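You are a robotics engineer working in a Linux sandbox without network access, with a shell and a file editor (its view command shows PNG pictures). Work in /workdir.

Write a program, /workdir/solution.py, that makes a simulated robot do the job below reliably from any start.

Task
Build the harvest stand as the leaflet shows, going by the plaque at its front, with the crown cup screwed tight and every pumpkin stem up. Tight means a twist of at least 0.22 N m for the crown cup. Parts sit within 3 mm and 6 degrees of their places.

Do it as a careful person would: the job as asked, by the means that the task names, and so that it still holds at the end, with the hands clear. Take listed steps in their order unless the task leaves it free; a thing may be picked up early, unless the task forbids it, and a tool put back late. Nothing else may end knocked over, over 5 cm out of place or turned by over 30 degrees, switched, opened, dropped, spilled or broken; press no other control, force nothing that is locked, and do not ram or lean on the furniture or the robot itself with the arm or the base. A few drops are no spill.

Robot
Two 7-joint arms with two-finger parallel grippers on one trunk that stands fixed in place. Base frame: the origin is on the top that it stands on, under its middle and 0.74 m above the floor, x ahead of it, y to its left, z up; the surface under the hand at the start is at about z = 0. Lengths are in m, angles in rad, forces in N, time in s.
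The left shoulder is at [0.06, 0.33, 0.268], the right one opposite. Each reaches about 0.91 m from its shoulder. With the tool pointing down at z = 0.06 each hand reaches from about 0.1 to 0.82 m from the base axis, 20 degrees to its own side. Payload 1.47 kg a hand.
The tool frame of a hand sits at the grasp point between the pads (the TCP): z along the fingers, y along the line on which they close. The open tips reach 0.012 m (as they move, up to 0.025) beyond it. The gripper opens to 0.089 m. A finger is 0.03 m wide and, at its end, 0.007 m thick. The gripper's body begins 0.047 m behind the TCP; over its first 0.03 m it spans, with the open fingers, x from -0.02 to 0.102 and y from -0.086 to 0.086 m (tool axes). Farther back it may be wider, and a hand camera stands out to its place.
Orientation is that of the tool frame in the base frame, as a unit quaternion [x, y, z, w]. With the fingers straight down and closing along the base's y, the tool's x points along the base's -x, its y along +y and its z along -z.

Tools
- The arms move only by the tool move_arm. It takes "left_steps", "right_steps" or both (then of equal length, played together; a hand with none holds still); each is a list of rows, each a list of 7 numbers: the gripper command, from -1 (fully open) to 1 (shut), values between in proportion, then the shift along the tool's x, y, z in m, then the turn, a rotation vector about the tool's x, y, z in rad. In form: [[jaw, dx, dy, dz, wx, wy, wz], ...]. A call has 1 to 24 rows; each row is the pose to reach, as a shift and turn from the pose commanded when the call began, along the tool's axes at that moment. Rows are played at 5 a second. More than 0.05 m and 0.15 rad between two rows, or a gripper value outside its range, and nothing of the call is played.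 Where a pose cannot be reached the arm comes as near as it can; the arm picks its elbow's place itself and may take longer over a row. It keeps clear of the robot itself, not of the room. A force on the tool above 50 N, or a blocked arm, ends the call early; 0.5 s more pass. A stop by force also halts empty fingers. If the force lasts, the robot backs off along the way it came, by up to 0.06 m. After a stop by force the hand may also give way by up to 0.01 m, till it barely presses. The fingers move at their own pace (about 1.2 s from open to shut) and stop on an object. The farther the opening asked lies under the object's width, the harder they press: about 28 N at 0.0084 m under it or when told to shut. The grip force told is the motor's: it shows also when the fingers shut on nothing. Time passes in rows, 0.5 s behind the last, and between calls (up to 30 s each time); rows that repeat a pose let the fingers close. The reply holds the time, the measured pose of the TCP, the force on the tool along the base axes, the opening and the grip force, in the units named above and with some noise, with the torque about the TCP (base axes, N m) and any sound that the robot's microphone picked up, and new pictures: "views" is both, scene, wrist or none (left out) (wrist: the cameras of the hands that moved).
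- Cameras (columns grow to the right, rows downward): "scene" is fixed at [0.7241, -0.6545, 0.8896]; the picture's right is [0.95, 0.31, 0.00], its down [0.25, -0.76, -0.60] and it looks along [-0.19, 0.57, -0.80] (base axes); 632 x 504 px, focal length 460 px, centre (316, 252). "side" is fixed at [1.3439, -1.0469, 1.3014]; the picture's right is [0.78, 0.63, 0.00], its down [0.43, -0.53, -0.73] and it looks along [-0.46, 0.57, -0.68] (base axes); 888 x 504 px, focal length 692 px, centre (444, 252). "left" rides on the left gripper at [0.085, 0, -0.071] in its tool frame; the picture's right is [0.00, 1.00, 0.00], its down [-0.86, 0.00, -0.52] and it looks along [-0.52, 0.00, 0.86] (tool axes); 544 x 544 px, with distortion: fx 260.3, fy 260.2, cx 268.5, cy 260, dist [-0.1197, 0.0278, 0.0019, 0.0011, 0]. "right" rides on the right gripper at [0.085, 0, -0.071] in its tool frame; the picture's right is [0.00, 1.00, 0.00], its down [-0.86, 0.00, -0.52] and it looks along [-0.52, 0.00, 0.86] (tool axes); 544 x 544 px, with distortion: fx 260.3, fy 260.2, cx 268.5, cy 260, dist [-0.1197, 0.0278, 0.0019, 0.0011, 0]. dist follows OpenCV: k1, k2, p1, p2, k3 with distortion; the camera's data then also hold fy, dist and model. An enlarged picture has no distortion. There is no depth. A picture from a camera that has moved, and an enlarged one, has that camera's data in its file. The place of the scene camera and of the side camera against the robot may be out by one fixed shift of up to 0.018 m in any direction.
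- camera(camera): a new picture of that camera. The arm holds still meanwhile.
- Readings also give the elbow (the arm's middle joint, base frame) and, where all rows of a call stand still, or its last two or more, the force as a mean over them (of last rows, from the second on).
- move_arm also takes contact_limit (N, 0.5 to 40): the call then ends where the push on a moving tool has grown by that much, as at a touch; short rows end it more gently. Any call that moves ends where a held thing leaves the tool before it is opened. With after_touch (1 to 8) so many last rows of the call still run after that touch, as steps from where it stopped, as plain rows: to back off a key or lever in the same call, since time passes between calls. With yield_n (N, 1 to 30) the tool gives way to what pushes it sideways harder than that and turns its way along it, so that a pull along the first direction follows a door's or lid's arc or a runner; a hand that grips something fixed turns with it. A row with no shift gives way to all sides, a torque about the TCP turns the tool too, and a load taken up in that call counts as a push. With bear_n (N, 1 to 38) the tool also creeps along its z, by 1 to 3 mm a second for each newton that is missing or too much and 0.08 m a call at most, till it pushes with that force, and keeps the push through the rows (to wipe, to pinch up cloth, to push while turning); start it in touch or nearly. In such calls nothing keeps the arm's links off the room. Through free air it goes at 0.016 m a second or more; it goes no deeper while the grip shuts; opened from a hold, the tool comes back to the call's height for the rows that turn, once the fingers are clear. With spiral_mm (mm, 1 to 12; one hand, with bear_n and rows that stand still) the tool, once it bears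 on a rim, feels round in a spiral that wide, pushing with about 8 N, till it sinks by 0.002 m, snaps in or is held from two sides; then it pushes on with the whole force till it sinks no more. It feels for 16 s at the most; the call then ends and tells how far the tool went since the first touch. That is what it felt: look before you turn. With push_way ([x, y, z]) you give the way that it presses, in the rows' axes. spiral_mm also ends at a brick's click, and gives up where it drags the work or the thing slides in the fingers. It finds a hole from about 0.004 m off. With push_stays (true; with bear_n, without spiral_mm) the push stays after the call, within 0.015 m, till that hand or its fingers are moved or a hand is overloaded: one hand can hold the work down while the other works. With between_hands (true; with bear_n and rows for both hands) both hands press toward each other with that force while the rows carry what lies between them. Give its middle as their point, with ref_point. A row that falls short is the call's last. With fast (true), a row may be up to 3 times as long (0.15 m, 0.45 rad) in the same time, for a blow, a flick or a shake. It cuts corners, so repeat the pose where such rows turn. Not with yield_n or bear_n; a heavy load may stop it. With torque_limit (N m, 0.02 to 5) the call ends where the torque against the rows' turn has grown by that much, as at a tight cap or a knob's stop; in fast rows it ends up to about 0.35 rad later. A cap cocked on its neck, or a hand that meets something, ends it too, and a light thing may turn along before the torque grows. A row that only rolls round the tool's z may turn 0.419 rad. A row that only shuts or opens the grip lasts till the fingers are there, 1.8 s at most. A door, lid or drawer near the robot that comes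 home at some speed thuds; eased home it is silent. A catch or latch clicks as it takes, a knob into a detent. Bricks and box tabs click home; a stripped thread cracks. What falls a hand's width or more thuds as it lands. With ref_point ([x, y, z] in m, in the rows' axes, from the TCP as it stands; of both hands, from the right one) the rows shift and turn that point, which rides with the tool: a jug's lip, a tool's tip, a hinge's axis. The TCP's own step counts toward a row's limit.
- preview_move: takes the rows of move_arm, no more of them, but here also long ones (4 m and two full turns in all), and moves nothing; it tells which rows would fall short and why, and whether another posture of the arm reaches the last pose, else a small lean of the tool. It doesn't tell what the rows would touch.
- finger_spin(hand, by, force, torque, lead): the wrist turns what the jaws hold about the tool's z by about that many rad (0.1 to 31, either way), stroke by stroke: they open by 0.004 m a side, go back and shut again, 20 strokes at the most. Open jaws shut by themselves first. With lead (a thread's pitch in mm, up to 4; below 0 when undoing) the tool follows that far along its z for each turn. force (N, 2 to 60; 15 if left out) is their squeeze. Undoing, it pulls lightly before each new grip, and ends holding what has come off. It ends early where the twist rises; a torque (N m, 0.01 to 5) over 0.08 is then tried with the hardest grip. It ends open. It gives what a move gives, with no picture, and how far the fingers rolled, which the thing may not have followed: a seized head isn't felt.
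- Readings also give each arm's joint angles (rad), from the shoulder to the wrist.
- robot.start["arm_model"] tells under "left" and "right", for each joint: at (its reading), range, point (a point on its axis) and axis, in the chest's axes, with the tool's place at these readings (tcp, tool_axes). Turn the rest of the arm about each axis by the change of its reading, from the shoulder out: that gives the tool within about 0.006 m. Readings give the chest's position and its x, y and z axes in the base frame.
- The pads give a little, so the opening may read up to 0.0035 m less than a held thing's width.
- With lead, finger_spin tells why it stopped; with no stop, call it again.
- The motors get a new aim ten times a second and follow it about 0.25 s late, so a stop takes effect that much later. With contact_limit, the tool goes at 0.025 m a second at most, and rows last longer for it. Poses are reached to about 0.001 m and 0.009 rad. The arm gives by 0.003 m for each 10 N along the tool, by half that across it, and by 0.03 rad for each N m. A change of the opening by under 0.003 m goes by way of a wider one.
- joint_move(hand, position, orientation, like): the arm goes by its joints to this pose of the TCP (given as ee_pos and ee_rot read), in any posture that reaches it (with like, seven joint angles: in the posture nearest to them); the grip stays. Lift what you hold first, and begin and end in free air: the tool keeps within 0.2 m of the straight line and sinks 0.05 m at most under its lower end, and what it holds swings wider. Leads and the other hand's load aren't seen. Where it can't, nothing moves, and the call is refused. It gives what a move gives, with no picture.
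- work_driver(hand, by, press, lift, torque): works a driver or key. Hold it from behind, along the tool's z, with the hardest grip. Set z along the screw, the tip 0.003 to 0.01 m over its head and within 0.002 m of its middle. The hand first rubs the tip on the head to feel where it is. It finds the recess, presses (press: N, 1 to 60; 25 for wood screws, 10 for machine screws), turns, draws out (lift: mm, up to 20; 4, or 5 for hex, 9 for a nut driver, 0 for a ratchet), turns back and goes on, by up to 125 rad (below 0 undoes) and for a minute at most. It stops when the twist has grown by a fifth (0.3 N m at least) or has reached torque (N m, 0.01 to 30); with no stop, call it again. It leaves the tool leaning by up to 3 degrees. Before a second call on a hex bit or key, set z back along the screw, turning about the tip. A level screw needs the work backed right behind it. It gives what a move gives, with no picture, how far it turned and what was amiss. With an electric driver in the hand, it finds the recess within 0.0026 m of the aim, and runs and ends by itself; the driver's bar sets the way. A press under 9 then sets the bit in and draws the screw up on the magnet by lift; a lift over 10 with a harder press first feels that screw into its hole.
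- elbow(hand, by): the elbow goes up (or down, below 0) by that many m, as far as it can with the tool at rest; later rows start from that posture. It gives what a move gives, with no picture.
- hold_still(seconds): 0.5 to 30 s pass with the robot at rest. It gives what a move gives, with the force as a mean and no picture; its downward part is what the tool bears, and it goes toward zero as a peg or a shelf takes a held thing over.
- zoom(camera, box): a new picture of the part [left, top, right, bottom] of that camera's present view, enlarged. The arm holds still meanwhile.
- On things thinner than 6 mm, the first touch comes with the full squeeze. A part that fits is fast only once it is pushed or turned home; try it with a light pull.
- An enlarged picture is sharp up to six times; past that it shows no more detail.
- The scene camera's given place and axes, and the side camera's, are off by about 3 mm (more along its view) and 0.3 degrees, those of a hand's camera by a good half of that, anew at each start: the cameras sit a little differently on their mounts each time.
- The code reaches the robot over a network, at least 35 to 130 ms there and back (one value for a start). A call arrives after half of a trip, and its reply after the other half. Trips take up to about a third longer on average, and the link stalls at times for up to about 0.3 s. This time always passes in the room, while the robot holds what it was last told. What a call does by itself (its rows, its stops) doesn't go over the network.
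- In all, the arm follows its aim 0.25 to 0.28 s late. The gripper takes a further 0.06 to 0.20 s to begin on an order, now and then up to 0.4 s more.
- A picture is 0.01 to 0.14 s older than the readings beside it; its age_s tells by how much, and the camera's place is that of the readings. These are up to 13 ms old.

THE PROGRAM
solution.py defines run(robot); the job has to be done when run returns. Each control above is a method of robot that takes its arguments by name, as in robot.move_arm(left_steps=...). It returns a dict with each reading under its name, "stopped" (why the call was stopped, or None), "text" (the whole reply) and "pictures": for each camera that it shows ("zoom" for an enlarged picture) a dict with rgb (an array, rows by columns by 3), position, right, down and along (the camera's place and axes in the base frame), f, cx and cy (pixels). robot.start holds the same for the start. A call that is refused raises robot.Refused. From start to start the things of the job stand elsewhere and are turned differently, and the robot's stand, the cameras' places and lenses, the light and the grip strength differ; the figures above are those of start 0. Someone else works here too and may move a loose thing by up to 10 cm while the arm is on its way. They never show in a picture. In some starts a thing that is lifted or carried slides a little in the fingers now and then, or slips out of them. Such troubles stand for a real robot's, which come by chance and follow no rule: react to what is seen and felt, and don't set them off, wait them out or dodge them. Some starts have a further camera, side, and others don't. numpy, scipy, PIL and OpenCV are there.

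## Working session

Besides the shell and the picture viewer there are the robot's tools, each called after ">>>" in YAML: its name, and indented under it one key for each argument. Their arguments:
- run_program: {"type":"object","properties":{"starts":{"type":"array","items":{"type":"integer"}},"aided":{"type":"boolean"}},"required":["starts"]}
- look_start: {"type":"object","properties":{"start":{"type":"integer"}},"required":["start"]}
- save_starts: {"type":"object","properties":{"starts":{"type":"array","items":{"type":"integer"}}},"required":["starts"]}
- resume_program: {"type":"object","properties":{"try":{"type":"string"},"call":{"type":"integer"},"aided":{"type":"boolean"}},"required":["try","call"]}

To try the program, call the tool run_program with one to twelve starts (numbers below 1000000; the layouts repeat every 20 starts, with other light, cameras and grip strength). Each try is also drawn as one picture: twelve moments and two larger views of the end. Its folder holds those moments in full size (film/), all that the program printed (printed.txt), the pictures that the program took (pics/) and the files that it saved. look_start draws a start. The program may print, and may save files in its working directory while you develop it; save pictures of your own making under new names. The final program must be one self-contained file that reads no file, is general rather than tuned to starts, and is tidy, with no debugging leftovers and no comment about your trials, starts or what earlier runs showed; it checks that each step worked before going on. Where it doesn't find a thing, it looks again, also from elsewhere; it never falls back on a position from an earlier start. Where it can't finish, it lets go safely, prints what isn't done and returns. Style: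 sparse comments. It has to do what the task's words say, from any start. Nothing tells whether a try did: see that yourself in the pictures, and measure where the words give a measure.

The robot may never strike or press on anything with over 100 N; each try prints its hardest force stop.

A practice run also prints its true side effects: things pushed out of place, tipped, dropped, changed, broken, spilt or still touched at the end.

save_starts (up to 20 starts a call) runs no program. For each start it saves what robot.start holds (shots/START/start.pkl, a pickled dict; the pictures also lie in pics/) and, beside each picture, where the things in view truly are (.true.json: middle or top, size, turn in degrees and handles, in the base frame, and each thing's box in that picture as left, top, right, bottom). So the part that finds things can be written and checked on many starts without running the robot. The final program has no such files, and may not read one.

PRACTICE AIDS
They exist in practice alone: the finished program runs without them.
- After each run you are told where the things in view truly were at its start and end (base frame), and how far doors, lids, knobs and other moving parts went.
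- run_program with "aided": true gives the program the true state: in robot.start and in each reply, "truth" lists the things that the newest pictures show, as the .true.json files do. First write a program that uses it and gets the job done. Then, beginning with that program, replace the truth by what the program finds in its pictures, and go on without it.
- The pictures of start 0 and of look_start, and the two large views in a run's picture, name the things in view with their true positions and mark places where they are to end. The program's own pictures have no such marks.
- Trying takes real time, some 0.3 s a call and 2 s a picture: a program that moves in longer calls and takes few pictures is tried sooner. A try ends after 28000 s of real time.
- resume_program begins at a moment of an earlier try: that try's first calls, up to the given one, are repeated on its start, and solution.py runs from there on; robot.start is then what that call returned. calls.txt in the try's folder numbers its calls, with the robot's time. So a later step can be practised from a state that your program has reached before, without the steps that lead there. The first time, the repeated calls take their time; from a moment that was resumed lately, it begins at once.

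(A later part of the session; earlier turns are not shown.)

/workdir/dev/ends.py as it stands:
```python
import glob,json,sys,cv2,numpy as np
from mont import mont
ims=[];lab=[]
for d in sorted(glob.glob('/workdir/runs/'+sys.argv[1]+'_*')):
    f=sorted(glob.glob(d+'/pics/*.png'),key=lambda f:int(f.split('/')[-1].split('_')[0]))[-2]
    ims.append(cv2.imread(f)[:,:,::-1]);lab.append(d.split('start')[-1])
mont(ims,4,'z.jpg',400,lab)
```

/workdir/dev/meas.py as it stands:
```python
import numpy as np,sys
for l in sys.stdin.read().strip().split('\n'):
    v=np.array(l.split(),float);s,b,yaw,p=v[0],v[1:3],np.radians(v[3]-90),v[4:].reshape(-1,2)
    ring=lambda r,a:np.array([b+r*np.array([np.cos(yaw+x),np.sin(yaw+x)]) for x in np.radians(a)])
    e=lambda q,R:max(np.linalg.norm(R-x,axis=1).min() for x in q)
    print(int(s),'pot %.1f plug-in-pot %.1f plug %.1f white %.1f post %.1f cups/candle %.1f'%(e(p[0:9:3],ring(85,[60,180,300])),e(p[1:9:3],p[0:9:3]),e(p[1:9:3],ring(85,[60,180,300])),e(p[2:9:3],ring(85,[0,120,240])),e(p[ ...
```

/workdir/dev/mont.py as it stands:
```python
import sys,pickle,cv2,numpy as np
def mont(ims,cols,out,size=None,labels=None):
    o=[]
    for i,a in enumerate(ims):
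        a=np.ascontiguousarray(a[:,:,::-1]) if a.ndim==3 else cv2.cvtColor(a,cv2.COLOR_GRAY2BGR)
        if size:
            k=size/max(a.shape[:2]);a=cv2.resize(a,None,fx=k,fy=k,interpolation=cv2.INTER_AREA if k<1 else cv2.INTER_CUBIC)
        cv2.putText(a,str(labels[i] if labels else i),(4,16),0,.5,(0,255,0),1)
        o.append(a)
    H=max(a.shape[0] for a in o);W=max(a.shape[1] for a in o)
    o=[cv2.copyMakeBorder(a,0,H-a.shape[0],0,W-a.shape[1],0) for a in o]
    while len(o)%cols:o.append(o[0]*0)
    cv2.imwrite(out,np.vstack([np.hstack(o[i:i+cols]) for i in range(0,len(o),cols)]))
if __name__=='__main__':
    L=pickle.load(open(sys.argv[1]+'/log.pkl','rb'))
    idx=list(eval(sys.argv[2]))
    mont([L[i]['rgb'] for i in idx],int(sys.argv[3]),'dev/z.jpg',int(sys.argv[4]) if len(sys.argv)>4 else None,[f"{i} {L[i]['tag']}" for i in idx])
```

>>> run_program:
  starts: [120,122,123,124,125,126,127,128,130,132,141,157]

```text
start 120: the program ran to its end; ended at 1129 s after 678 calls; force stops 0; side effects: none; picture: runs/041_start120/film.png
truly, at the start (base frame, m): stand base middle [0.475, -0.045, 0.103], turned 90.0 degrees; thumb pot middle [0.586, -0.462, 0.031], turned 94.0 degrees; thyme plug middle [0.497, -0.467, 0.049], turned 94.0 degrees; baby pumpkin middle [0.397, -0.474, 0.029], turned 94.0 degrees; thumb pot middle [0.58, -0.367, 0.031], turned 94.0 degrees; thyme plug middle [0.491, -0.372, 0.049], turned 94.0 degrees; baby pumpkin middle [0.391, -0.379, 0.029], turned 134.0 degrees; thumb pot middle [0.574, -0.272, 0.031], turned 94.0 degrees; thyme plug middle [0.485, -0.278, 0.049], turned 94.0 degrees; baby pumpkin middle [0.385, -0.284, 0.029], turned 174.0 degrees; long spacer middle [0.347, 0.382, 0.056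], turned 90.0 degrees; short spacer middle [0.417, 0.382, 0.033], turned 90.0 degrees; round deck middle [0.404, 0.242, 0.02], turned 90.0 degrees; candle cup middle [0.522, 0.157, 0.019], turned 90.0 degrees; beeswax candle middle [0.522, 0.305, 0.031], turned 90.0 degrees; candle cup middle [0.522, 0.232, 0.019], turned 90.0 degrees
truly, at the end (base frame, m): stand base middle [0.475, -0.045, 0.103], turned 90.0 degrees; thumb pot middle [0.516, -0.119, 0.047], turned 85.0 degrees; thyme plug middle [0.518, -0.119, 0.07], turned 93.0 degrees; baby pumpkin middle [0.432, -0.119, 0.045], turned -6.0 degrees; thumb pot middle [0.39, -0.046, 0.047], turned 153.0 degrees; thyme plug middle [0.39, -0.046, 0.07], turned 165.0 degrees; baby pumpkin middle [0.433, 0.028, 0.045], turned -137.0 degrees; thumb pot middle [0.517, 0.027, 0.047], turned 84.0 degrees; thyme plug middle [0.519, 0.027, 0.07], turned 73.0 degrees; baby pumpkin middle [0.559, -0.046, 0.045], turned 155.0 degrees; long spacer middle [0.475, -0.045, 0.071], turned -179.0 degrees; short spacer middle [0.475, -0.045, 0.168], turned 90.0 degrees; round deck middle [0.475, -0.045, 0.131], turned -179.0 degrees; candle cup middle [0.474, 0.01, 0.138], turned 69.0 degrees; beeswax candle middle [0.475, 0.01, 0.154], turned 69.0 degrees; candle cup middle [0.475, -0.099, 0.138], turned 54.0 degrees
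All parts are on the stand, and the crown cup bore 0.42 N m.
The loose parts sit within 1.5 mm of their places.

start 122: the program ran to its end; ended at 1042 s after 611 calls; force stops 0; side effects: none; picture: runs/041_start122/film.png
truly, at the start (base frame, m): stand base middle [0.487, -0.04, 0.103], turned 90.0 degrees; thumb pot middle [0.594, -0.448, 0.031], turned 95.0 degrees; thyme plug middle [0.505, -0.456, 0.049], turned 95.0 degrees; baby pumpkin middle [0.405, -0.465, 0.029], turned 95.0 degrees; thumb pot middle [0.585, -0.354, 0.031], turned 95.0 degrees; thyme plug middle [0.496, -0.361, 0.049], turned 95.0 degrees; baby pumpkin middle [0.396, -0.371, 0.029], turned 135.0 degrees; thumb pot middle [0.577, -0.259, 0.031], turned 95.0 degrees; thyme plug middle [0.488, -0.267, 0.049], turned 95.0 degrees; baby pumpkin middle [0.388, -0.276, 0.029], turned 175.0 degrees; long spacer middle [0.346, 0.364, 0.056], turned 90.0 degrees; short spacer middle [0.416, 0.364, 0.033], turned 90.0 degrees; round deck middle [0.403, 0.224, 0.02], turned 90.0 degrees; candle cup middle [0.521, 0.139, 0.019], turned 90.0 degrees; beeswax candle middle [0.521, 0.287, 0.031], turned 90.0 degrees; candle cup middle [0.521, 0.214, 0.019], turned 90.0 degrees
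truly, at the end (base frame, m): stand base middle [0.487, -0.04, 0.103], turned 90.0 degrees; thumb pot middle [0.53, -0.113, 0.047], turned 85.0 degrees; thyme plug middle [0.53, -0.111, 0.07], turned 163.0 degrees; baby pumpkin middle [0.445, -0.114, 0.045], turned -4.0 degrees; thumb pot middle [0.402, -0.041, 0.047], turned 156.0 degrees; thyme plug middle [0.4, -0.04, 0.07], turned 166.0 degrees; baby pumpkin middle [0.445, 0.033, 0.045], turned -53.0 degrees; thumb pot middle [0.529, 0.034, 0.047], turned -172.0 degrees; thyme plug middle [0.529, 0.034, 0.07], turned 74.0 degrees; baby pumpkin middle [0.571, -0.04, 0.045], turned 96.0 degrees; long spacer middle [0.488, -0.04, 0.071], turned -179.0 degrees; short spacer middle [0.488, -0.04, 0.168], turned 90.0 degrees; round deck middle [0.488, -0.04, 0.131], turned -179.0 degrees; candle cup middle [0.487, 0.015, 0.138], turned 70.0 degrees; beeswax candle middle [0.487, 0.015, 0.154], turned 70.0 degrees; candle cup middle [0.489, -0.094, 0.138], turned 50.0 degrees
the thumb pot is not where it was; trying again
All parts are on the stand, and the crown cup bore 0.27 N m.
The loose parts sit within 1.7 mm of their places.

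start 123: the program ran to its end; ended at 1123 s after 708 calls; force stops 0; side effects: none; picture: runs/041_start123/film.png
truly, at the start (base frame, m): stand base middle [0.507, -0.046, 0.103], turned 89.0 degrees; thumb pot middle [0.604, -0.439, 0.031], turned 93.0 degrees; thyme plug middle [0.515, -0.444, 0.049], turned 93.0 degrees; baby pumpkin middle [0.414, -0.45, 0.029], turned 93.0 degrees; thumb pot middle [0.599, -0.345, 0.031], turned 93.0 degrees; thyme plug middle [0.509, -0.349, 0.049], turned 93.0 degrees; baby pumpkin middle [0.409, -0.355, 0.029], turned 133.0 degrees; thumb pot middle [0.593, -0.25, 0.031], turned 93.0 degrees; thyme plug middle [0.504, -0.254, 0.049], turned 93.0 degrees; baby pumpkin middle [0.404, -0.26, 0.029], turned 173.0 degrees; long spacer middle [0.354, 0.368, 0.056], turned 90.0 degrees; short spacer middle [0.424, 0.367, 0.033], turned 90.0 degrees; round deck middle [0.411, 0.227, 0.02], turned 90.0 degrees; candle cup middle [0.528, 0.142, 0.019], turned 90.0 degrees; beeswax candle middle [0.529, 0.29, 0.031], turned 90.0 degrees; candle cup middle [0.529, 0.217, 0.019], turned 90.0 degrees
truly, at the end (base frame, m): stand base middle [0.507, -0.046, 0.103], turned 89.0 degrees; thumb pot middle [0.547, -0.12, 0.047], turned 83.0 degrees; thyme plug middle [0.549, -0.121, 0.07], turned 83.0 degrees; baby pumpkin middle [0.462, -0.118, 0.045], turned 61.0 degrees; thumb pot middle [0.421, -0.044, 0.047], turned 152.0 degrees; thyme plug middle [0.421, -0.043, 0.07], turned 156.0 degrees; baby pumpkin middle [0.467, 0.028, 0.045], turned -143.0 degrees; thumb pot middle [0.549, 0.026, 0.047], turned 82.0 degrees; thyme plug middle [0.55, 0.027, 0.07], turned 71.0 degrees; baby pumpkin middle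 [0.591, -0.048, 0.045], turned -91.0 degrees; long spacer middle [0.507, -0.046, 0.071], turned 179.0 degrees; short spacer middle [0.507, -0.046, 0.168], turned 89.0 degrees; round deck middle [0.506, -0.046, 0.131], turned 179.0 degrees; candle cup middle [0.507, 0.009, 0.138], turned 68.0 degrees; beeswax candle middle [0.508, 0.01, 0.154], turned 68.0 degrees; candle cup middle [0.505, -0.099, 0.138], turned 57.0 degrees
the right hand is empty; trying again
the orange pumpkin is not where it was; trying again
All parts are on the stand, and the crown cup bore 0.34 N m.
The loose parts sit within 1.3 mm of their places.

start 124: the program ran to its end; ended at 1000 s after 623 calls; force stops 0; side effects: none; picture: runs/041_start124/film.png
truly, at the start (base frame, m): stand base middle [0.482, -0.047, 0.103], turned 91.0 degrees; thumb pot middle [0.582, -0.43, 0.031], turned 92.0 degrees; thyme plug middle [0.493, -0.433, 0.049], turned 92.0 degrees; baby pumpkin middle [0.393, -0.437, 0.029], turned 92.0 degrees; thumb pot middle [0.579, -0.335, 0.031], turned 92.0 degrees; thyme plug middle [0.49, -0.338, 0.049], turned 92.0 degrees; baby pumpkin middle [0.389, -0.342, 0.029], turned 132.0 degrees; thumb pot middle [0.575, -0.24, 0.031], turned 92.0 degrees; thyme plug middle [0.486, -0.243, 0.049], turned 92.0 degrees; baby pumpkin middle [0.386, -0.247, 0.029], turned 172.0 degrees; long spacer middle [0.368, 0.377, 0.056], turned 86.0 degrees; short spacer middle [0.438, 0.372, 0.033], turned 86.0 degrees; round deck middle [0.414, 0.233, 0.02], turned 86.0 degrees; candle cup middle [0.526, 0.14, 0.019], turned 86.0 degrees; beeswax candle middle [0.537, 0.287, 0.031], turned 86.0 degrees; candle cup middle [0.531, 0.215, 0.019],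 turned 86.0 degrees
truly, at the end (base frame, m): stand base middle [0.482, -0.047, 0.103], turned 91.0 degrees; thumb pot middle [0.525, -0.12, 0.047], turned 84.0 degrees; thyme plug middle [0.527, -0.119, 0.07], turned 86.0 degrees; baby pumpkin middle [0.44, -0.12, 0.045], turned -7.0 degrees; thumb pot middle [0.398, -0.049, 0.047], turned 133.0 degrees; thyme plug middle [0.397, -0.05, 0.07], turned 163.0 degrees; baby pumpkin middle [0.439, 0.027, 0.045], turned -139.0 degrees; thumb pot middle [0.523, 0.026, 0.047], turned 83.0 degrees; thyme plug middle [0.525, 0.025, 0.07], turned 73.0 degrees; baby pumpkin middle [0.567, -0.047, 0.045], turned 141.0 degrees; long spacer middle [0.482, -0.047, 0.071], turned -180.0 degrees; short spacer middle [0.482, -0.048, 0.168], turned 90.0 degrees; round deck middle [0.483, -0.047, 0.131], turned 180.0 degrees; candle cup middle [0.482, 0.008, 0.138], turned 65.0 degrees; beeswax candle middle [0.482, 0.007, 0.154], turned 65.0 degrees; candle cup middle [0.483, -0.101, 0.138], turned 55.0 degrees
All parts are on the stand, and the crown cup bore 0.31 N m.
The loose parts sit within 1.5 mm of their places.

start 125: the program ran to its end; ended at 1108 s after 644 calls; force stops 0; side effects: none; picture: runs/041_start125/film.png
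truly, at the start (base frame, m): stand base middle [0.49, -0.045, 0.103], turned 88.0 degrees; thumb pot middle [0.593, -0.436, 0.031], turned 92.0 degrees; thyme plug middle [0.504, -0.439, 0.049], turned 92.0 degrees; baby pumpkin middle [0.403, -0.442, 0.029], turned 92.0 degrees; thumb pot middle [0.59, -0.341, 0.031], turned 92.0 degrees; thyme plug middle [0.501, -0.344, 0.049], turned 92.0 degrees; baby pumpkin middle [0.401, -0.347, 0.029], turned 132.0 degrees; thumb pot middle [0.588, -0.246, 0.031], turned 92.0 degrees; thyme plug middle [0.499, -0.249, 0.049], turned 92.0 degrees; baby pumpkin middle [0.398, -0.251, 0.029], turned 172.0 degrees; long spacer middle [0.351, 0.363, 0.056], turned 93.0 degrees; short spacer middle [0.421, 0.366, 0.033], turned 93.0 degrees; round deck middle [0.414, 0.225, 0.02], turned 93.0 degrees; candle cup middle [0.536, 0.146, 0.019], turned 93.0 degrees; beeswax candle middle [0.529, 0.293, 0.031], turned 93.0 degrees; candle cup middle [0.533, 0.221, 0.019], turned 93.0 degrees
truly, at the end (base frame, m): stand base middle [0.49, -0.045, 0.103], turned 88.0 degrees; thumb pot middle [0.531, -0.12, 0.047], turned 80.0 degrees; thyme plug middle [0.532, -0.121, 0.07], turned 80.0 degrees; baby pumpkin middle [0.445, -0.117, 0.045], turned 59.0 degrees; thumb pot middle [0.405, -0.043, 0.047], turned 130.0 degrees; thyme plug middle [0.405, -0.041, 0.07], turned 161.0 degrees; baby pumpkin middle [0.449, 0.029, 0.045], turned -146.0 degrees; thumb pot middle [0.534, 0.026, 0.047], turned 81.0 degrees; thyme plug middle [0.535, 0.027, 0.07], turned 57.0 degrees; baby pumpkin middle [0.575, -0.047, 0.045], turned 83.0 degrees; long spacer middle [0.49, -0.045, 0.071], turned 179.0 degrees; short spacer middle [0.491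, -0.045, 0.168], turned 89.0 degrees; round deck middle [0.49, -0.045, 0.131], turned 178.0 degrees; candle cup middle [0.492, 0.009, 0.138], turned 63.0 degrees; beeswax candle middle [0.492, 0.009, 0.154], turned 41.0 degrees; candle cup middle [0.489, -0.1, 0.138], turned 53.0 degrees
the left hand is empty; trying again
All parts are on the stand, and the crown cup bore 0.48 N m.
The loose parts sit within 2.1 mm of their places.

start 126: the program ran to its end; ended at 1167 s after 703 calls; force stops 0; side effects: none; picture: runs/041_start126/film.png
truly, at the start (base frame, m): stand base middle [0.503, -0.048, 0.103], turned 88.0 degrees; thumb pot middle [0.588, -0.482, 0.031], turned 87.0 degrees; thyme plug middle [0.499, -0.476, 0.049], turned 87.0 degrees; baby pumpkin middle [0.398, -0.471, 0.029], turned 87.0 degrees; thumb pot middle [0.593, -0.387, 0.031], turned 87.0 degrees; thyme plug middle [0.504, -0.381, 0.049], turned 87.0 degrees; baby pumpkin middle [0.404, -0.376, 0.029], turned 127.0 degrees; thumb pot middle [0.599, -0.292, 0.031], turned 87.0 degrees; thyme plug middle [0.51, -0.286, 0.049], turned 87.0 degrees; baby pumpkin middle [0.41, -0.28, 0.029], turned 167.0 degrees; long spacer middle [0.346, 0.379, 0.056], turned 91.0 degrees; short spacer middle [0.416, 0.381, 0.033], turned 91.0 degrees; round deck middle [0.406, 0.24, 0.02], turned 91.0 degrees; candle cup middle [0.526, 0.158, 0.019], turned 91.0 degrees; beeswax candle middle [0.522, 0.306, 0.031], turned 91.0 degrees; candle cup middle [0.524, 0.233, 0.019], turned 91.0 degrees
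truly, at the end (base frame, m): stand base middle [0.423, -0.025, 0.103], turned 89.0 degrees; thumb pot middle [0.464, -0.1, 0.047], turned -176.0 degrees; thyme plug middle [0.464, -0.098, 0.07], turned -176.0 degrees; baby pumpkin middle [0.378, -0.098, 0.045], turned 55.0 degrees; thumb pot middle [0.338, -0.024, 0.047], turned 155.0 degrees; thyme plug middle [0.338, -0.023, 0.07], turned 171.0 degrees; baby pumpkin middle [0.382, 0.049, 0.045], turned -150.0 degrees; thumb pot middle [0.466, 0.048, 0.047], turned 85.0 degrees; thyme plug middle [0.467, 0.047, 0.07], turned 65.0 degrees; baby pumpkin middle [0.506, -0.026, 0.045], turned 133.0 degrees; long spacer middle [0.422, -0.025, 0.071], turned 179.0 degrees; short spacer middle [0.423, -0.025, 0.168], turned 89.0 degrees; round deck middle [0.423, -0.025, 0.131], turned 89.0 degrees; candle cup middle [0.423, 0.03, 0.138], turned 69.0 degrees; beeswax candle middle [0.424, 0.03, 0.154], turned 62.0 degrees; candle cup middle [0.421, -0.079, 0.138], turned 52.0 degrees
the left hand is empty; trying again
All parts are on the stand, and the crown cup bore 0.27 N m.
The loose parts sit within 1.9 mm of their places.

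start 127: the program ran to its end; ended at 1078 s after 664 calls; force stops 0; side effects: none; picture: runs/041_start127/film.png
truly, at the start (base frame, m): stand base middle [0.453, -0.045, 0.103], turned 95.0 degrees; thumb pot middle [0.595, -0.444, 0.031], turned 93.0 degrees; thyme plug middle [0.506, -0.449, 0.049], turned 93.0 degrees; baby pumpkin middle [0.406, -0.454, 0.029], turned 93.0 degrees; thumb pot middle [0.59, -0.35, 0.031], turned 93.0 degrees; thyme plug middle [0.501, -0.354, 0.049], turned 93.0 degrees; baby pumpkin middle [0.401, -0.359, 0.029], turned 133.0 degrees; thumb pot middle [0.585, -0.255, 0.031], turned 93.0 degrees; thyme plug middle [0.496, -0.259, 0.049], turned 93.0 degrees; baby pumpkin middle [0.396, -0.264, 0.029], turned 173.0 degrees; long spacer middle [0.35, 0.365, 0.056], turned 90.0 degrees; short spacer middle [0.42, 0.365, 0.033], turned 90.0 degrees; round deck middle [0.407, 0.225, 0.02], turned 90.0 degrees; candle cup middle [0.525, 0.14, 0.019], turned 90.0 degrees; beeswax candle middle [0.525, 0.288, 0.031], turned 90.0 degrees; candle cup middle [0.525, 0.215, 0.019], turned 90.0 degrees
truly, at the end (base frame, m): stand base middle [0.453, -0.045, 0.103], turned 94.0 degrees; thumb pot middle [0.501, -0.114, 0.047], turned 87.0 degrees; thyme plug middle [0.501, -0.112, 0.07], turned 92.0 degrees; baby pumpkin middle [0.417, -0.121, 0.045], turned -2.0 degrees; thumb pot middle [0.368, -0.051, 0.047], turned 157.0 degrees; thyme plug middle [0.369, -0.051, 0.07], turned 165.0 degrees; baby pumpkin middle [0.405, 0.025, 0.045], turned -134.0 degrees; thumb pot middle [0.49, 0.032, 0.047], turned 88.0 degrees; thyme plug middle [0.491, 0.031, 0.07], turned 26.0 degrees; baby pumpkin middle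 [0.537, -0.039, 0.045], turned 108.0 degrees; long spacer middle [0.453, -0.044, 0.071], turned 94.0 degrees; short spacer middle [0.453, -0.045, 0.168], turned 95.0 degrees; round deck middle [0.453, -0.044, 0.131], turned 94.0 degrees; candle cup middle [0.448, 0.01, 0.138], turned 73.0 degrees; beeswax candle middle [0.448, 0.011, 0.154], turned 73.0 degrees; candle cup middle [0.457, -0.098, 0.138], turned -22.0 degrees
the candle cup is not where it was; trying again
All parts are on the stand, and the crown cup bore 0.54 N m.
The loose parts sit within 1.9 mm of their places.

start 128: the program ran to its end; ended at 1154 s after 668 calls; force stops 0; side effects: none; picture: runs/041_start128/film.png
truly, at the start (base frame, m): stand base middle [0.457, -0.042, 0.103], turned 91.0 degrees; thumb pot middle [0.598, -0.457, 0.031], turned 94.0 degrees; thyme plug middle [0.509, -0.463, 0.049], turned 94.0 degrees; baby pumpkin middle [0.409, -0.47, 0.029], turned 94.0 degrees; thumb pot middle [0.592, -0.362, 0.031], turned 94.0 degrees; thyme plug middle [0.503, -0.368, 0.049], turned 94.0 degrees; baby pumpkin middle [0.402, -0.375, 0.029], turned 134.0 degrees; thumb pot middle [0.585, -0.268, 0.031], turned 94.0 degrees; thyme plug middle [0.496, -0.273, 0.049], turned 94.0 degrees; baby pumpkin middle [0.396, -0.28, 0.029], turned 174.0 degrees; long spacer middle [0.347, 0.383, 0.056], turned 91.0 degrees; short spacer middle [0.417, 0.384, 0.033], turned 91.0 degrees; round deck middle [0.405, 0.244, 0.02], turned 91.0 degrees; candle cup middle [0.524, 0.16, 0.019], turned 91.0 degrees; beeswax candle middle [0.523, 0.308, 0.031], turned 91.0 degrees; candle cup middle [0.523, 0.235, 0.019], turned 91.0 degrees
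truly, at the end (base frame, m): stand base middle [0.457, -0.042, 0.103], turned 91.0 degrees; thumb pot middle [0.5, -0.115, 0.047], turned 84.0 degrees; thyme plug middle [0.5, -0.115, 0.07], turned 92.0 degrees; baby pumpkin middle [0.415, -0.115, 0.045], turned 64.0 degrees; thumb pot middle [0.372, -0.043, 0.047], turned 154.0 degrees; thyme plug middle [0.372, -0.043, 0.07], turned 166.0 degrees; baby pumpkin middle [0.414, 0.031, 0.045], turned -55.0 degrees; thumb pot middle [0.499, 0.031, 0.047], turned 85.0 degrees; thyme plug middle [0.501, 0.031, 0.07], turned 66.0 degrees; baby pumpkin middle [0.541, -0.042, 0.045], turned 133.0 degrees; long spacer middle [0.457, -0.041, 0.071], turned -180.0 degrees; short spacer middle [0.457, -0.042, 0.168], turned -89.0 degrees; round deck middle [0.457, -0.042, 0.131], turned -179.0 degrees; candle cup middle [0.457, 0.012, 0.138], turned 70.0 degrees; beeswax candle middle [0.457, 0.013, 0.154], turned 70.0 degrees; candle cup middle [0.457, -0.096, 0.138], turned 51.0 degrees
the left hand did not get a hold; trying again
the left hand is empty; trying again
All parts are on the stand, and the crown cup bore 0.40 N m.
The loose parts sit within 1.8 mm of their places.

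start 130: the program ran to its end; ended at 1067 s after 655 calls; force stops 0; side effects: none; picture: runs/041_start130/film.png
truly, at the start (base frame, m): stand base middle [0.45, -0.046, 0.103], turned 92.0 degrees; thumb pot middle [0.593, -0.43, 0.031], turned 91.0 degrees; thyme plug middle [0.504, -0.432, 0.049], turned 91.0 degrees; baby pumpkin middle [0.403, -0.435, 0.029], turned 91.0 degrees; thumb pot middle [0.591, -0.336, 0.031], turned 91.0 degrees; thyme plug middle [0.502, -0.337, 0.049], turned 91.0 degrees; baby pumpkin middle [0.401, -0.339, 0.029], turned 131.0 degrees; thumb pot middle [0.589, -0.241, 0.031], turned 91.0 degrees; thyme plug middle [0.5, -0.242, 0.049], turned 91.0 degrees; baby pumpkin middle [0.399, -0.244, 0.029], turned 171.0 degrees; long spacer middle [0.35, 0.365, 0.056], turned 90.0 degrees; short spacer middle [0.42, 0.365, 0.033], turned 90.0 degrees; round deck middle [0.407, 0.225, 0.02], turned 90.0 degrees; candle cup middle [0.525, 0.14, 0.019], turned 90.0 degrees; beeswax candle middle [0.525, 0.288, 0.031], turned 90.0 degrees; candle cup middle [0.525, 0.215, 0.019], turned 90.0 degrees
truly, at the end (base frame, m): stand base middle [0.45, -0.046, 0.103], turned 92.0 degrees; thumb pot middle [0.494, -0.118, 0.047], turned 83.0 degrees; thyme plug middle [0.497, -0.117, 0.07], turned 90.0 degrees; baby pumpkin middle [0.411, -0.121, 0.045], turned -7.0 degrees; thumb pot middle [0.365, -0.049, 0.047], turned 163.0 degrees; thyme plug middle [0.365, -0.05, 0.07], turned 163.0 degrees; baby pumpkin middle [0.405, 0.026, 0.045], turned -137.0 degrees; thumb pot middle [0.489, 0.029, 0.047], turned -168.0 degrees; thyme plug middle [0.49, 0.028, 0.07], turned 72.0 degrees; baby pumpkin middle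 [0.534, -0.043, 0.045], turned 143.0 degrees; long spacer middle [0.45, -0.046, 0.071], turned 92.0 degrees; short spacer middle [0.45, -0.047, 0.168], turned 92.0 degrees; round deck middle [0.449, -0.046, 0.131], turned 92.0 degrees; candle cup middle [0.448, 0.008, 0.138], turned 73.0 degrees; beeswax candle middle [0.447, 0.009, 0.154], turned 72.0 degrees; candle cup middle [0.451, -0.1, 0.138], turned 63.0 degrees
the thumb pot is not where it was; trying again
All parts are on the stand, and the crown cup bore 0.36 N m.
The loose parts sit within 1.8 mm of their places.

start 132: the program ran to its end; ended at 1088 s after 639 calls; force stops 0; side effects: none; picture: runs/041_start132/film.png
truly, at the start (base frame, m): stand base middle [0.492, -0.045, 0.103], turned 91.0 degrees; thumb pot middle [0.603, -0.428, 0.031], turned 93.0 degrees; thyme plug middle [0.514, -0.432, 0.049], turned 93.0 degrees; baby pumpkin middle [0.413, -0.438, 0.029], turned 93.0 degrees; thumb pot middle [0.598, -0.334, 0.031], turned 93.0 degrees; thyme plug middle [0.509, -0.337, 0.049], turned 93.0 degrees; baby pumpkin middle [0.409, -0.342, 0.029], turned 133.0 degrees; thumb pot middle [0.594, -0.239, 0.031], turned 93.0 degrees; thyme plug middle [0.505, -0.242, 0.049], turned 93.0 degrees; baby pumpkin middle [0.405, -0.247, 0.029], turned 173.0 degrees; long spacer middle [0.347, 0.364, 0.056], turned 93.0 degrees; short spacer middle [0.417, 0.368, 0.033], turned 93.0 degrees; round deck middle [0.412, 0.228, 0.02], turned 93.0 degrees; candle cup middle [0.534, 0.149, 0.019], turned 93.0 degrees; beeswax candle middle [0.526, 0.297, 0.031], turned 93.0 degrees; candle cup middle [0.53, 0.224, 0.019], turned 93.0 degrees
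truly, at the end (base frame, m): stand base middle [0.492, -0.045, 0.103], turned 90.0 degrees; thumb pot middle [0.535, -0.118, 0.047], turned 83.0 degrees; thyme plug middle [0.535, -0.119, 0.07], turned 86.0 degrees; baby pumpkin middle [0.451, -0.119, 0.045], turned -7.0 degrees; thumb pot middle [0.407, -0.046, 0.047], turned 152.0 degrees; thyme plug middle [0.408, -0.045, 0.07], turned 163.0 degrees; baby pumpkin middle [0.45, 0.028, 0.045], turned -143.0 degrees; thumb pot middle [0.535, 0.029, 0.047], turned 84.0 degrees; thyme plug middle [0.535, 0.029, 0.07], turned 71.0 degrees; baby pumpkin middle [0.575, -0.044, 0.045], turned 83.0 degrees; long spacer middle [0.493, -0.046, 0.071], turned -180.0 degrees; short spacer middle [0.493, -0.046, 0.168], turned 91.0 degrees; round deck middle [0.493, -0.045, 0.131], turned -180.0 degrees; candle cup middle [0.493, 0.01, 0.138], turned 65.0 degrees; beeswax candle middle [0.493, 0.01, 0.154], turned 64.0 degrees; candle cup middle [0.493, -0.099, 0.138], turned 53.0 degrees
the white pumpkin is not where it was; trying again
All parts are on the stand, and the crown cup bore 0.33 N m.
The loose parts sit within 2.1 mm of their places.

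start 141: the program ran to its end; ended at 1139 s after 687 calls; force stops 0; side effects: none; picture: runs/041_start141/film.png
truly, at the start (base frame, m): stand base middle [0.458, -0.035, 0.103], turned 136.0 degrees; thumb pot middle [0.827, -0.27, 0.031], turned 134.0 degrees; thyme plug middle [0.763, -0.332, 0.049], turned 134.0 degrees; baby pumpkin middle [0.691, -0.402, 0.029], turned 134.0 degrees; thumb pot middle [0.761, -0.202, 0.031], turned 134.0 degrees; thyme plug middle [0.697, -0.264, 0.049], turned 134.0 degrees; baby pumpkin middle [0.625, -0.333, 0.029], turned 174.0 degrees; thumb pot middle [0.696, -0.133, 0.031], turned 134.0 degrees; thyme plug middle [0.631, -0.195, 0.049], turned 134.0 degrees; baby pumpkin middle [0.559, -0.265, 0.029], turned -146.0 degrees; long spacer middle [0.06, 0.152, 0.056], turned 135.0 degrees; short spacer middle [0.11, 0.202, 0.033], turned 135.0 degrees; round deck middle [0.199, 0.093, 0.02], turned 135.0 degrees; candle cup middle [0.343, 0.117, 0.019], turned 135.0 degrees; beeswax candle middle [0.238, 0.221, 0.031], turned 135.0 degrees; candle cup middle [0.29, 0.17, 0.019], turned 135.0 degrees
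truly, at the end (base frame, m): stand base middle [0.458, -0.035, 0.103], turned 136.0 degrees; thumb pot middle [0.541, -0.054, 0.047], turned -168.0 degrees; thyme plug middle [0.54, -0.055, 0.07], turned -134.0 degrees; baby pumpkin middle [0.482, -0.116, 0.045], turned -180.0 degrees; thumb pot middle [0.399, -0.097, 0.047], turned -10.0 degrees; thyme plug middle [0.398, -0.096, 0.07], turned -160.0 degrees; baby pumpkin middle [0.376, -0.015, 0.045], turned -7.0 degrees; thumb pot middle [0.434, 0.046, 0.047], turned 109.0 degrees; thyme plug middle [0.434, 0.046, 0.07], turned -168.0 degrees; baby pumpkin middle [0.517, 0.025, 0.045], turned -41.0 degrees; long spacer middle [0.459, -0.035, 0.071], turned -44.0 degrees; short spacer middle [0.459, -0.035, 0.168], turned 46.0 degrees; round deck middle [0.459, -0.035, 0.131], turned 46.0 degrees; candle cup middle [0.419, 0.003, 0.138], turned 111.0 degrees; beeswax candle middle [0.419, 0.003, 0.154], turned 111.0 degrees; candle cup middle [0.498, -0.072, 0.138], turned 91.0 degrees
the right hand is empty; trying again
All parts are on the stand, and the crown cup bore 0.29 N m.
The loose parts sit within 1.7 mm of their places.

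start 157: the program ran to its end; ended at 1043 s after 637 calls; force stops 0; side effects: none; picture: runs/041_start157/film.png
truly, at the start (base frame, m): stand base middle [0.437, -0.045, 0.103], turned 136.0 degrees; thumb pot middle [0.796, -0.233, 0.031], turned 139.0 degrees; thyme plug middle [0.737, -0.3, 0.049], turned 139.0 degrees; baby pumpkin middle [0.672, -0.376, 0.029], turned 139.0 degrees; thumb pot middle [0.724, -0.171, 0.031], turned 139.0 degrees; thyme plug middle [0.665, -0.238, 0.049], turned 139.0 degrees; baby pumpkin middle [0.6, -0.314, 0.029], turned 179.0 degrees; thumb pot middle [0.652, -0.108, 0.031], turned 139.0 degrees; thyme plug middle [0.593, -0.176, 0.049], turned 139.0 degrees; baby pumpkin middle [0.528, -0.252, 0.029], turned -141.0 degrees; long spacer middle [0.06, 0.152, 0.056], turned 135.0 degrees; short spacer middle [0.11, 0.202, 0.033], turned 135.0 degrees; round deck middle [0.199, 0.093, 0.02], turned 135.0 degrees; candle cup middle [0.343, 0.117, 0.019], turned 135.0 degrees; beeswax candle middle [0.238, 0.221, 0.031], turned 135.0 degrees; candle cup middle [0.29, 0.17, 0.019], turned 135.0 degrees
truly, at the end (base frame, m): stand base middle [0.496, -0.008, 0.103], turned 136.0 degrees; thumb pot middle [0.578, -0.029, 0.047], turned -174.0 degrees; thyme plug middle [0.578, -0.03, 0.07], turned -139.0 degrees; baby pumpkin middle [0.52, -0.088, 0.045], turned 4.0 degrees; thumb pot middle [0.437, -0.068, 0.047], turned 134.0 degrees; thyme plug middle [0.437, -0.067, 0.07], turned 148.0 degrees; baby pumpkin middle [0.414, 0.013, 0.045], turned -16.0 degrees; thumb pot middle [0.473, 0.074, 0.047], turned -175.0 degrees; thyme plug middle [0.473, 0.074, 0.07], turned -162.0 degrees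; baby pumpkin middle [0.556, 0.053, 0.045], turned -176.0 degrees; long spacer middle [0.496, -0.008, 0.071], turned -44.0 degrees; short spacer middle [0.496, -0.007, 0.168], turned 45.0 degrees; round deck middle [0.496, -0.008, 0.131], turned 46.0 degrees; candle cup middle [0.457, 0.03, 0.138], turned 111.0 degrees; beeswax candle middle [0.458, 0.031, 0.154], turned 110.0 degrees; candle cup middle [0.534, -0.046, 0.138], turned 100.0 degrees
All parts are on the stand, and the crown cup bore 0.37 N m.
The loose parts sit within 2.1 mm of their places.
```

```bash
cd /workdir/dev; python3 meas.py <<'E'
120 475 -45 90 516 -119 518 -119 432 -119 390 -46 390 -46 433 28 517 27 519 27 559 -46 475 -45 475 -45 475 -45 474 10 475 10 475 -99
122 487 -40 90 530 -113 530 -111 445 -114 402 -41 400 -40 445 33 529 34 529 34 571 -40 488 -40 488 -40 488 -40 487 15 487 15 489 -94
123 507 -46 89 547 -120 549 -121 462 -118 421 -44 421 -43 467 28 549 26 550 27 591 -48 507 -46 507 -46 506 -46 507 9 508 10 505 -99
124 482 -47 91 525 -120 527 -119 440 -120 398 -49 397 -50 439 27 523 26 525 25 567 -47 482 -47 482 -48 483 -47 482 8 482 7 483 -101
125 490 -45 88 531 -120 532 -121 445 -117 405 -43 405 -41 449 29 534 26 535 27 575 -47 490 -45 491 -45 490 -45 492 9 492 9 489 -100
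126 423 -25 89 464 -100 464 -98 378 -98 338 -24 338 -23 382 49 466 48 467 47 506 -26 422 -25 423 -25 423 -25 423 30 424 30 421 -79
127 453 -45 94 501 -114 501 -112 417 -121 368 -51 369 -51 405 25 490 32 491 31 537 -39 453 -44 453 -45 453 -44 448 10 448 11 457 -98
128 457 -42 91 500 -115 500 -115 415 -115 372 -43 372 -43 414 31 499 31 501 31 541 -42 457 -41 457 -42 457 -42 457 12 457 13 457 -96
130 450 -46 92 494 -118 497 -117 411 -121 365 -49 365 -50 405 26 489 29 490 28 534 -43 450 -46 450 -47 449 -46 448 8 447 9 451 -100
132 492 -45 90 535 -118 535 -119 451 -119 407 -46 408 -45 450 28 535 29 535 29 575 -44 493 -46 493 -46 493 -45 493 10 493 10 493 -99
141 458 -35 136 541 -54 540 -55 482 -116 399 -97 398 -96 376 -15 434 46 434 46 517 25 459 -35 459 -35 459 -35 419 3 419 3 498 -72
157 496 -8 136 578 -29 578 -30 520 -88 437 -68 437 -67 414 13 473 74 473 74 556 53 496 -8 496 -7 496 -8 457 30 458 31 534 -46
E
python3 ends.py 041; cat plugs.py; ls ../runs/041_start126; ls ../runs/041_start126/film
```

```text
120 pot 1.7 plug-in-pot 2.0 plug 2.2 white 1.4 post 0.0 cups/candle 1.1
122 pot 1.0 plug-in-pot 2.2 plug 2.7 white 1.0 post 1.0 cups/candle 2.1
123 pot 2.0 plug-in-pot 2.2 plug 1.8 white 1.5 post 1.0 cups/candle 1.8
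124 pot 1.4 plug-in-pot 2.2 plug 2.9 white 1.6 post 1.0 cups/candle 1.1
125 pot 1.5 plug-in-pot 2.0 plug 2.3 white 1.5 post 1.0 cups/candle 1.0
126 pot 0.8 plug-in-pot 2.0 plug 1.4 white 2.0 post 1.0 cups/candle 1.2
127 pot 1.5 plug-in-pot 2.0 plug 3.5 white 1.3 post 1.0 cups/candle 2.0
128 pot 1.6 plug-in-pot 2.0 plug 3.1 white 1.8 post 1.0 cups/candle 1.1
130 pot 1.0 plug-in-pot 3.2 plug 2.2 white 0.9 post 1.0 cups/candle 1.2
132 pot 1.0 plug-in-pot 1.4 plug 1.0 white 2.2 post 1.4 cups/candle 1.1
141 pot 1.6 plug-in-pot 1.4 plug 1.0 white 1.1 post 1.0 cups/candle 1.2
157 pot 1.1 plug-in-pot 1.0 plug 2.1 white 1.8 post 1.0 cups/candle 1.7
import glob,re,sys,pickle,numpy as np
for f in sorted(glob.glob(f'/workdir/runs/{sys.argv[1]}_start*/dbg.txt')):
    S=pickle.load(open(f[:-7]+'state.pkl','rb'))['parts'];B=np.linalg.inv(S[0][1])
    def err(n):
        o=[]
        for k,T in S:
            if k==n:
                p=(B@T)[:2,3];a=np.round(np.arctan2(p[1],p[0])/(np.pi/3))*np.pi/3;o.append(round(1000*float(np.linalg.norm(p-.085*np.array([np.cos(a),np.sin(a)]))),1))
        return o
    o=[];cur=None
    for l in open(f):
        m=re.match(r'\d+ (\w[\w ]+?) (left|right) tilt (\S+) \[(\S+), (\S+)\]',l)
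        if m: cur=m[1]=='thyme plug';yaw=np.radians(float(m[5]));h=np.zeros(3);tilt=m[3]
        if not cur: continue
        v=[np.array(eval(x)) for x in re.findall(r'\[[^]]*\]',l)]
        if '  held [' in l:h+=v[0]
        if '  down [' in l:dn=v[0][2]
        if 'check thyme' in l:
            c,s=np.cos(yaw),np.sin(yaw);e=np.array([[c,s],[-s,c]])@v[0];o.append('h%.1f,%.1f dn%.0f e%.1f,%.1f'%(h[0],h[2],dn,*e));cur=None
    print(f.split('/')[-2][9:],'plug',err('thyme plug'),'white',err('white pumpkin'),' | '.join(o))
calls.txt
film
film.png
pics
printed.txt
solution.py
00_0s.png
01_31s.png
02_83s.png
03_123s.png
04_173s.png
05_271s.png
06_378s.png
07_592s.png
08_693s.png
09_810s.png
10_1047s.png
11_1167s.png
```

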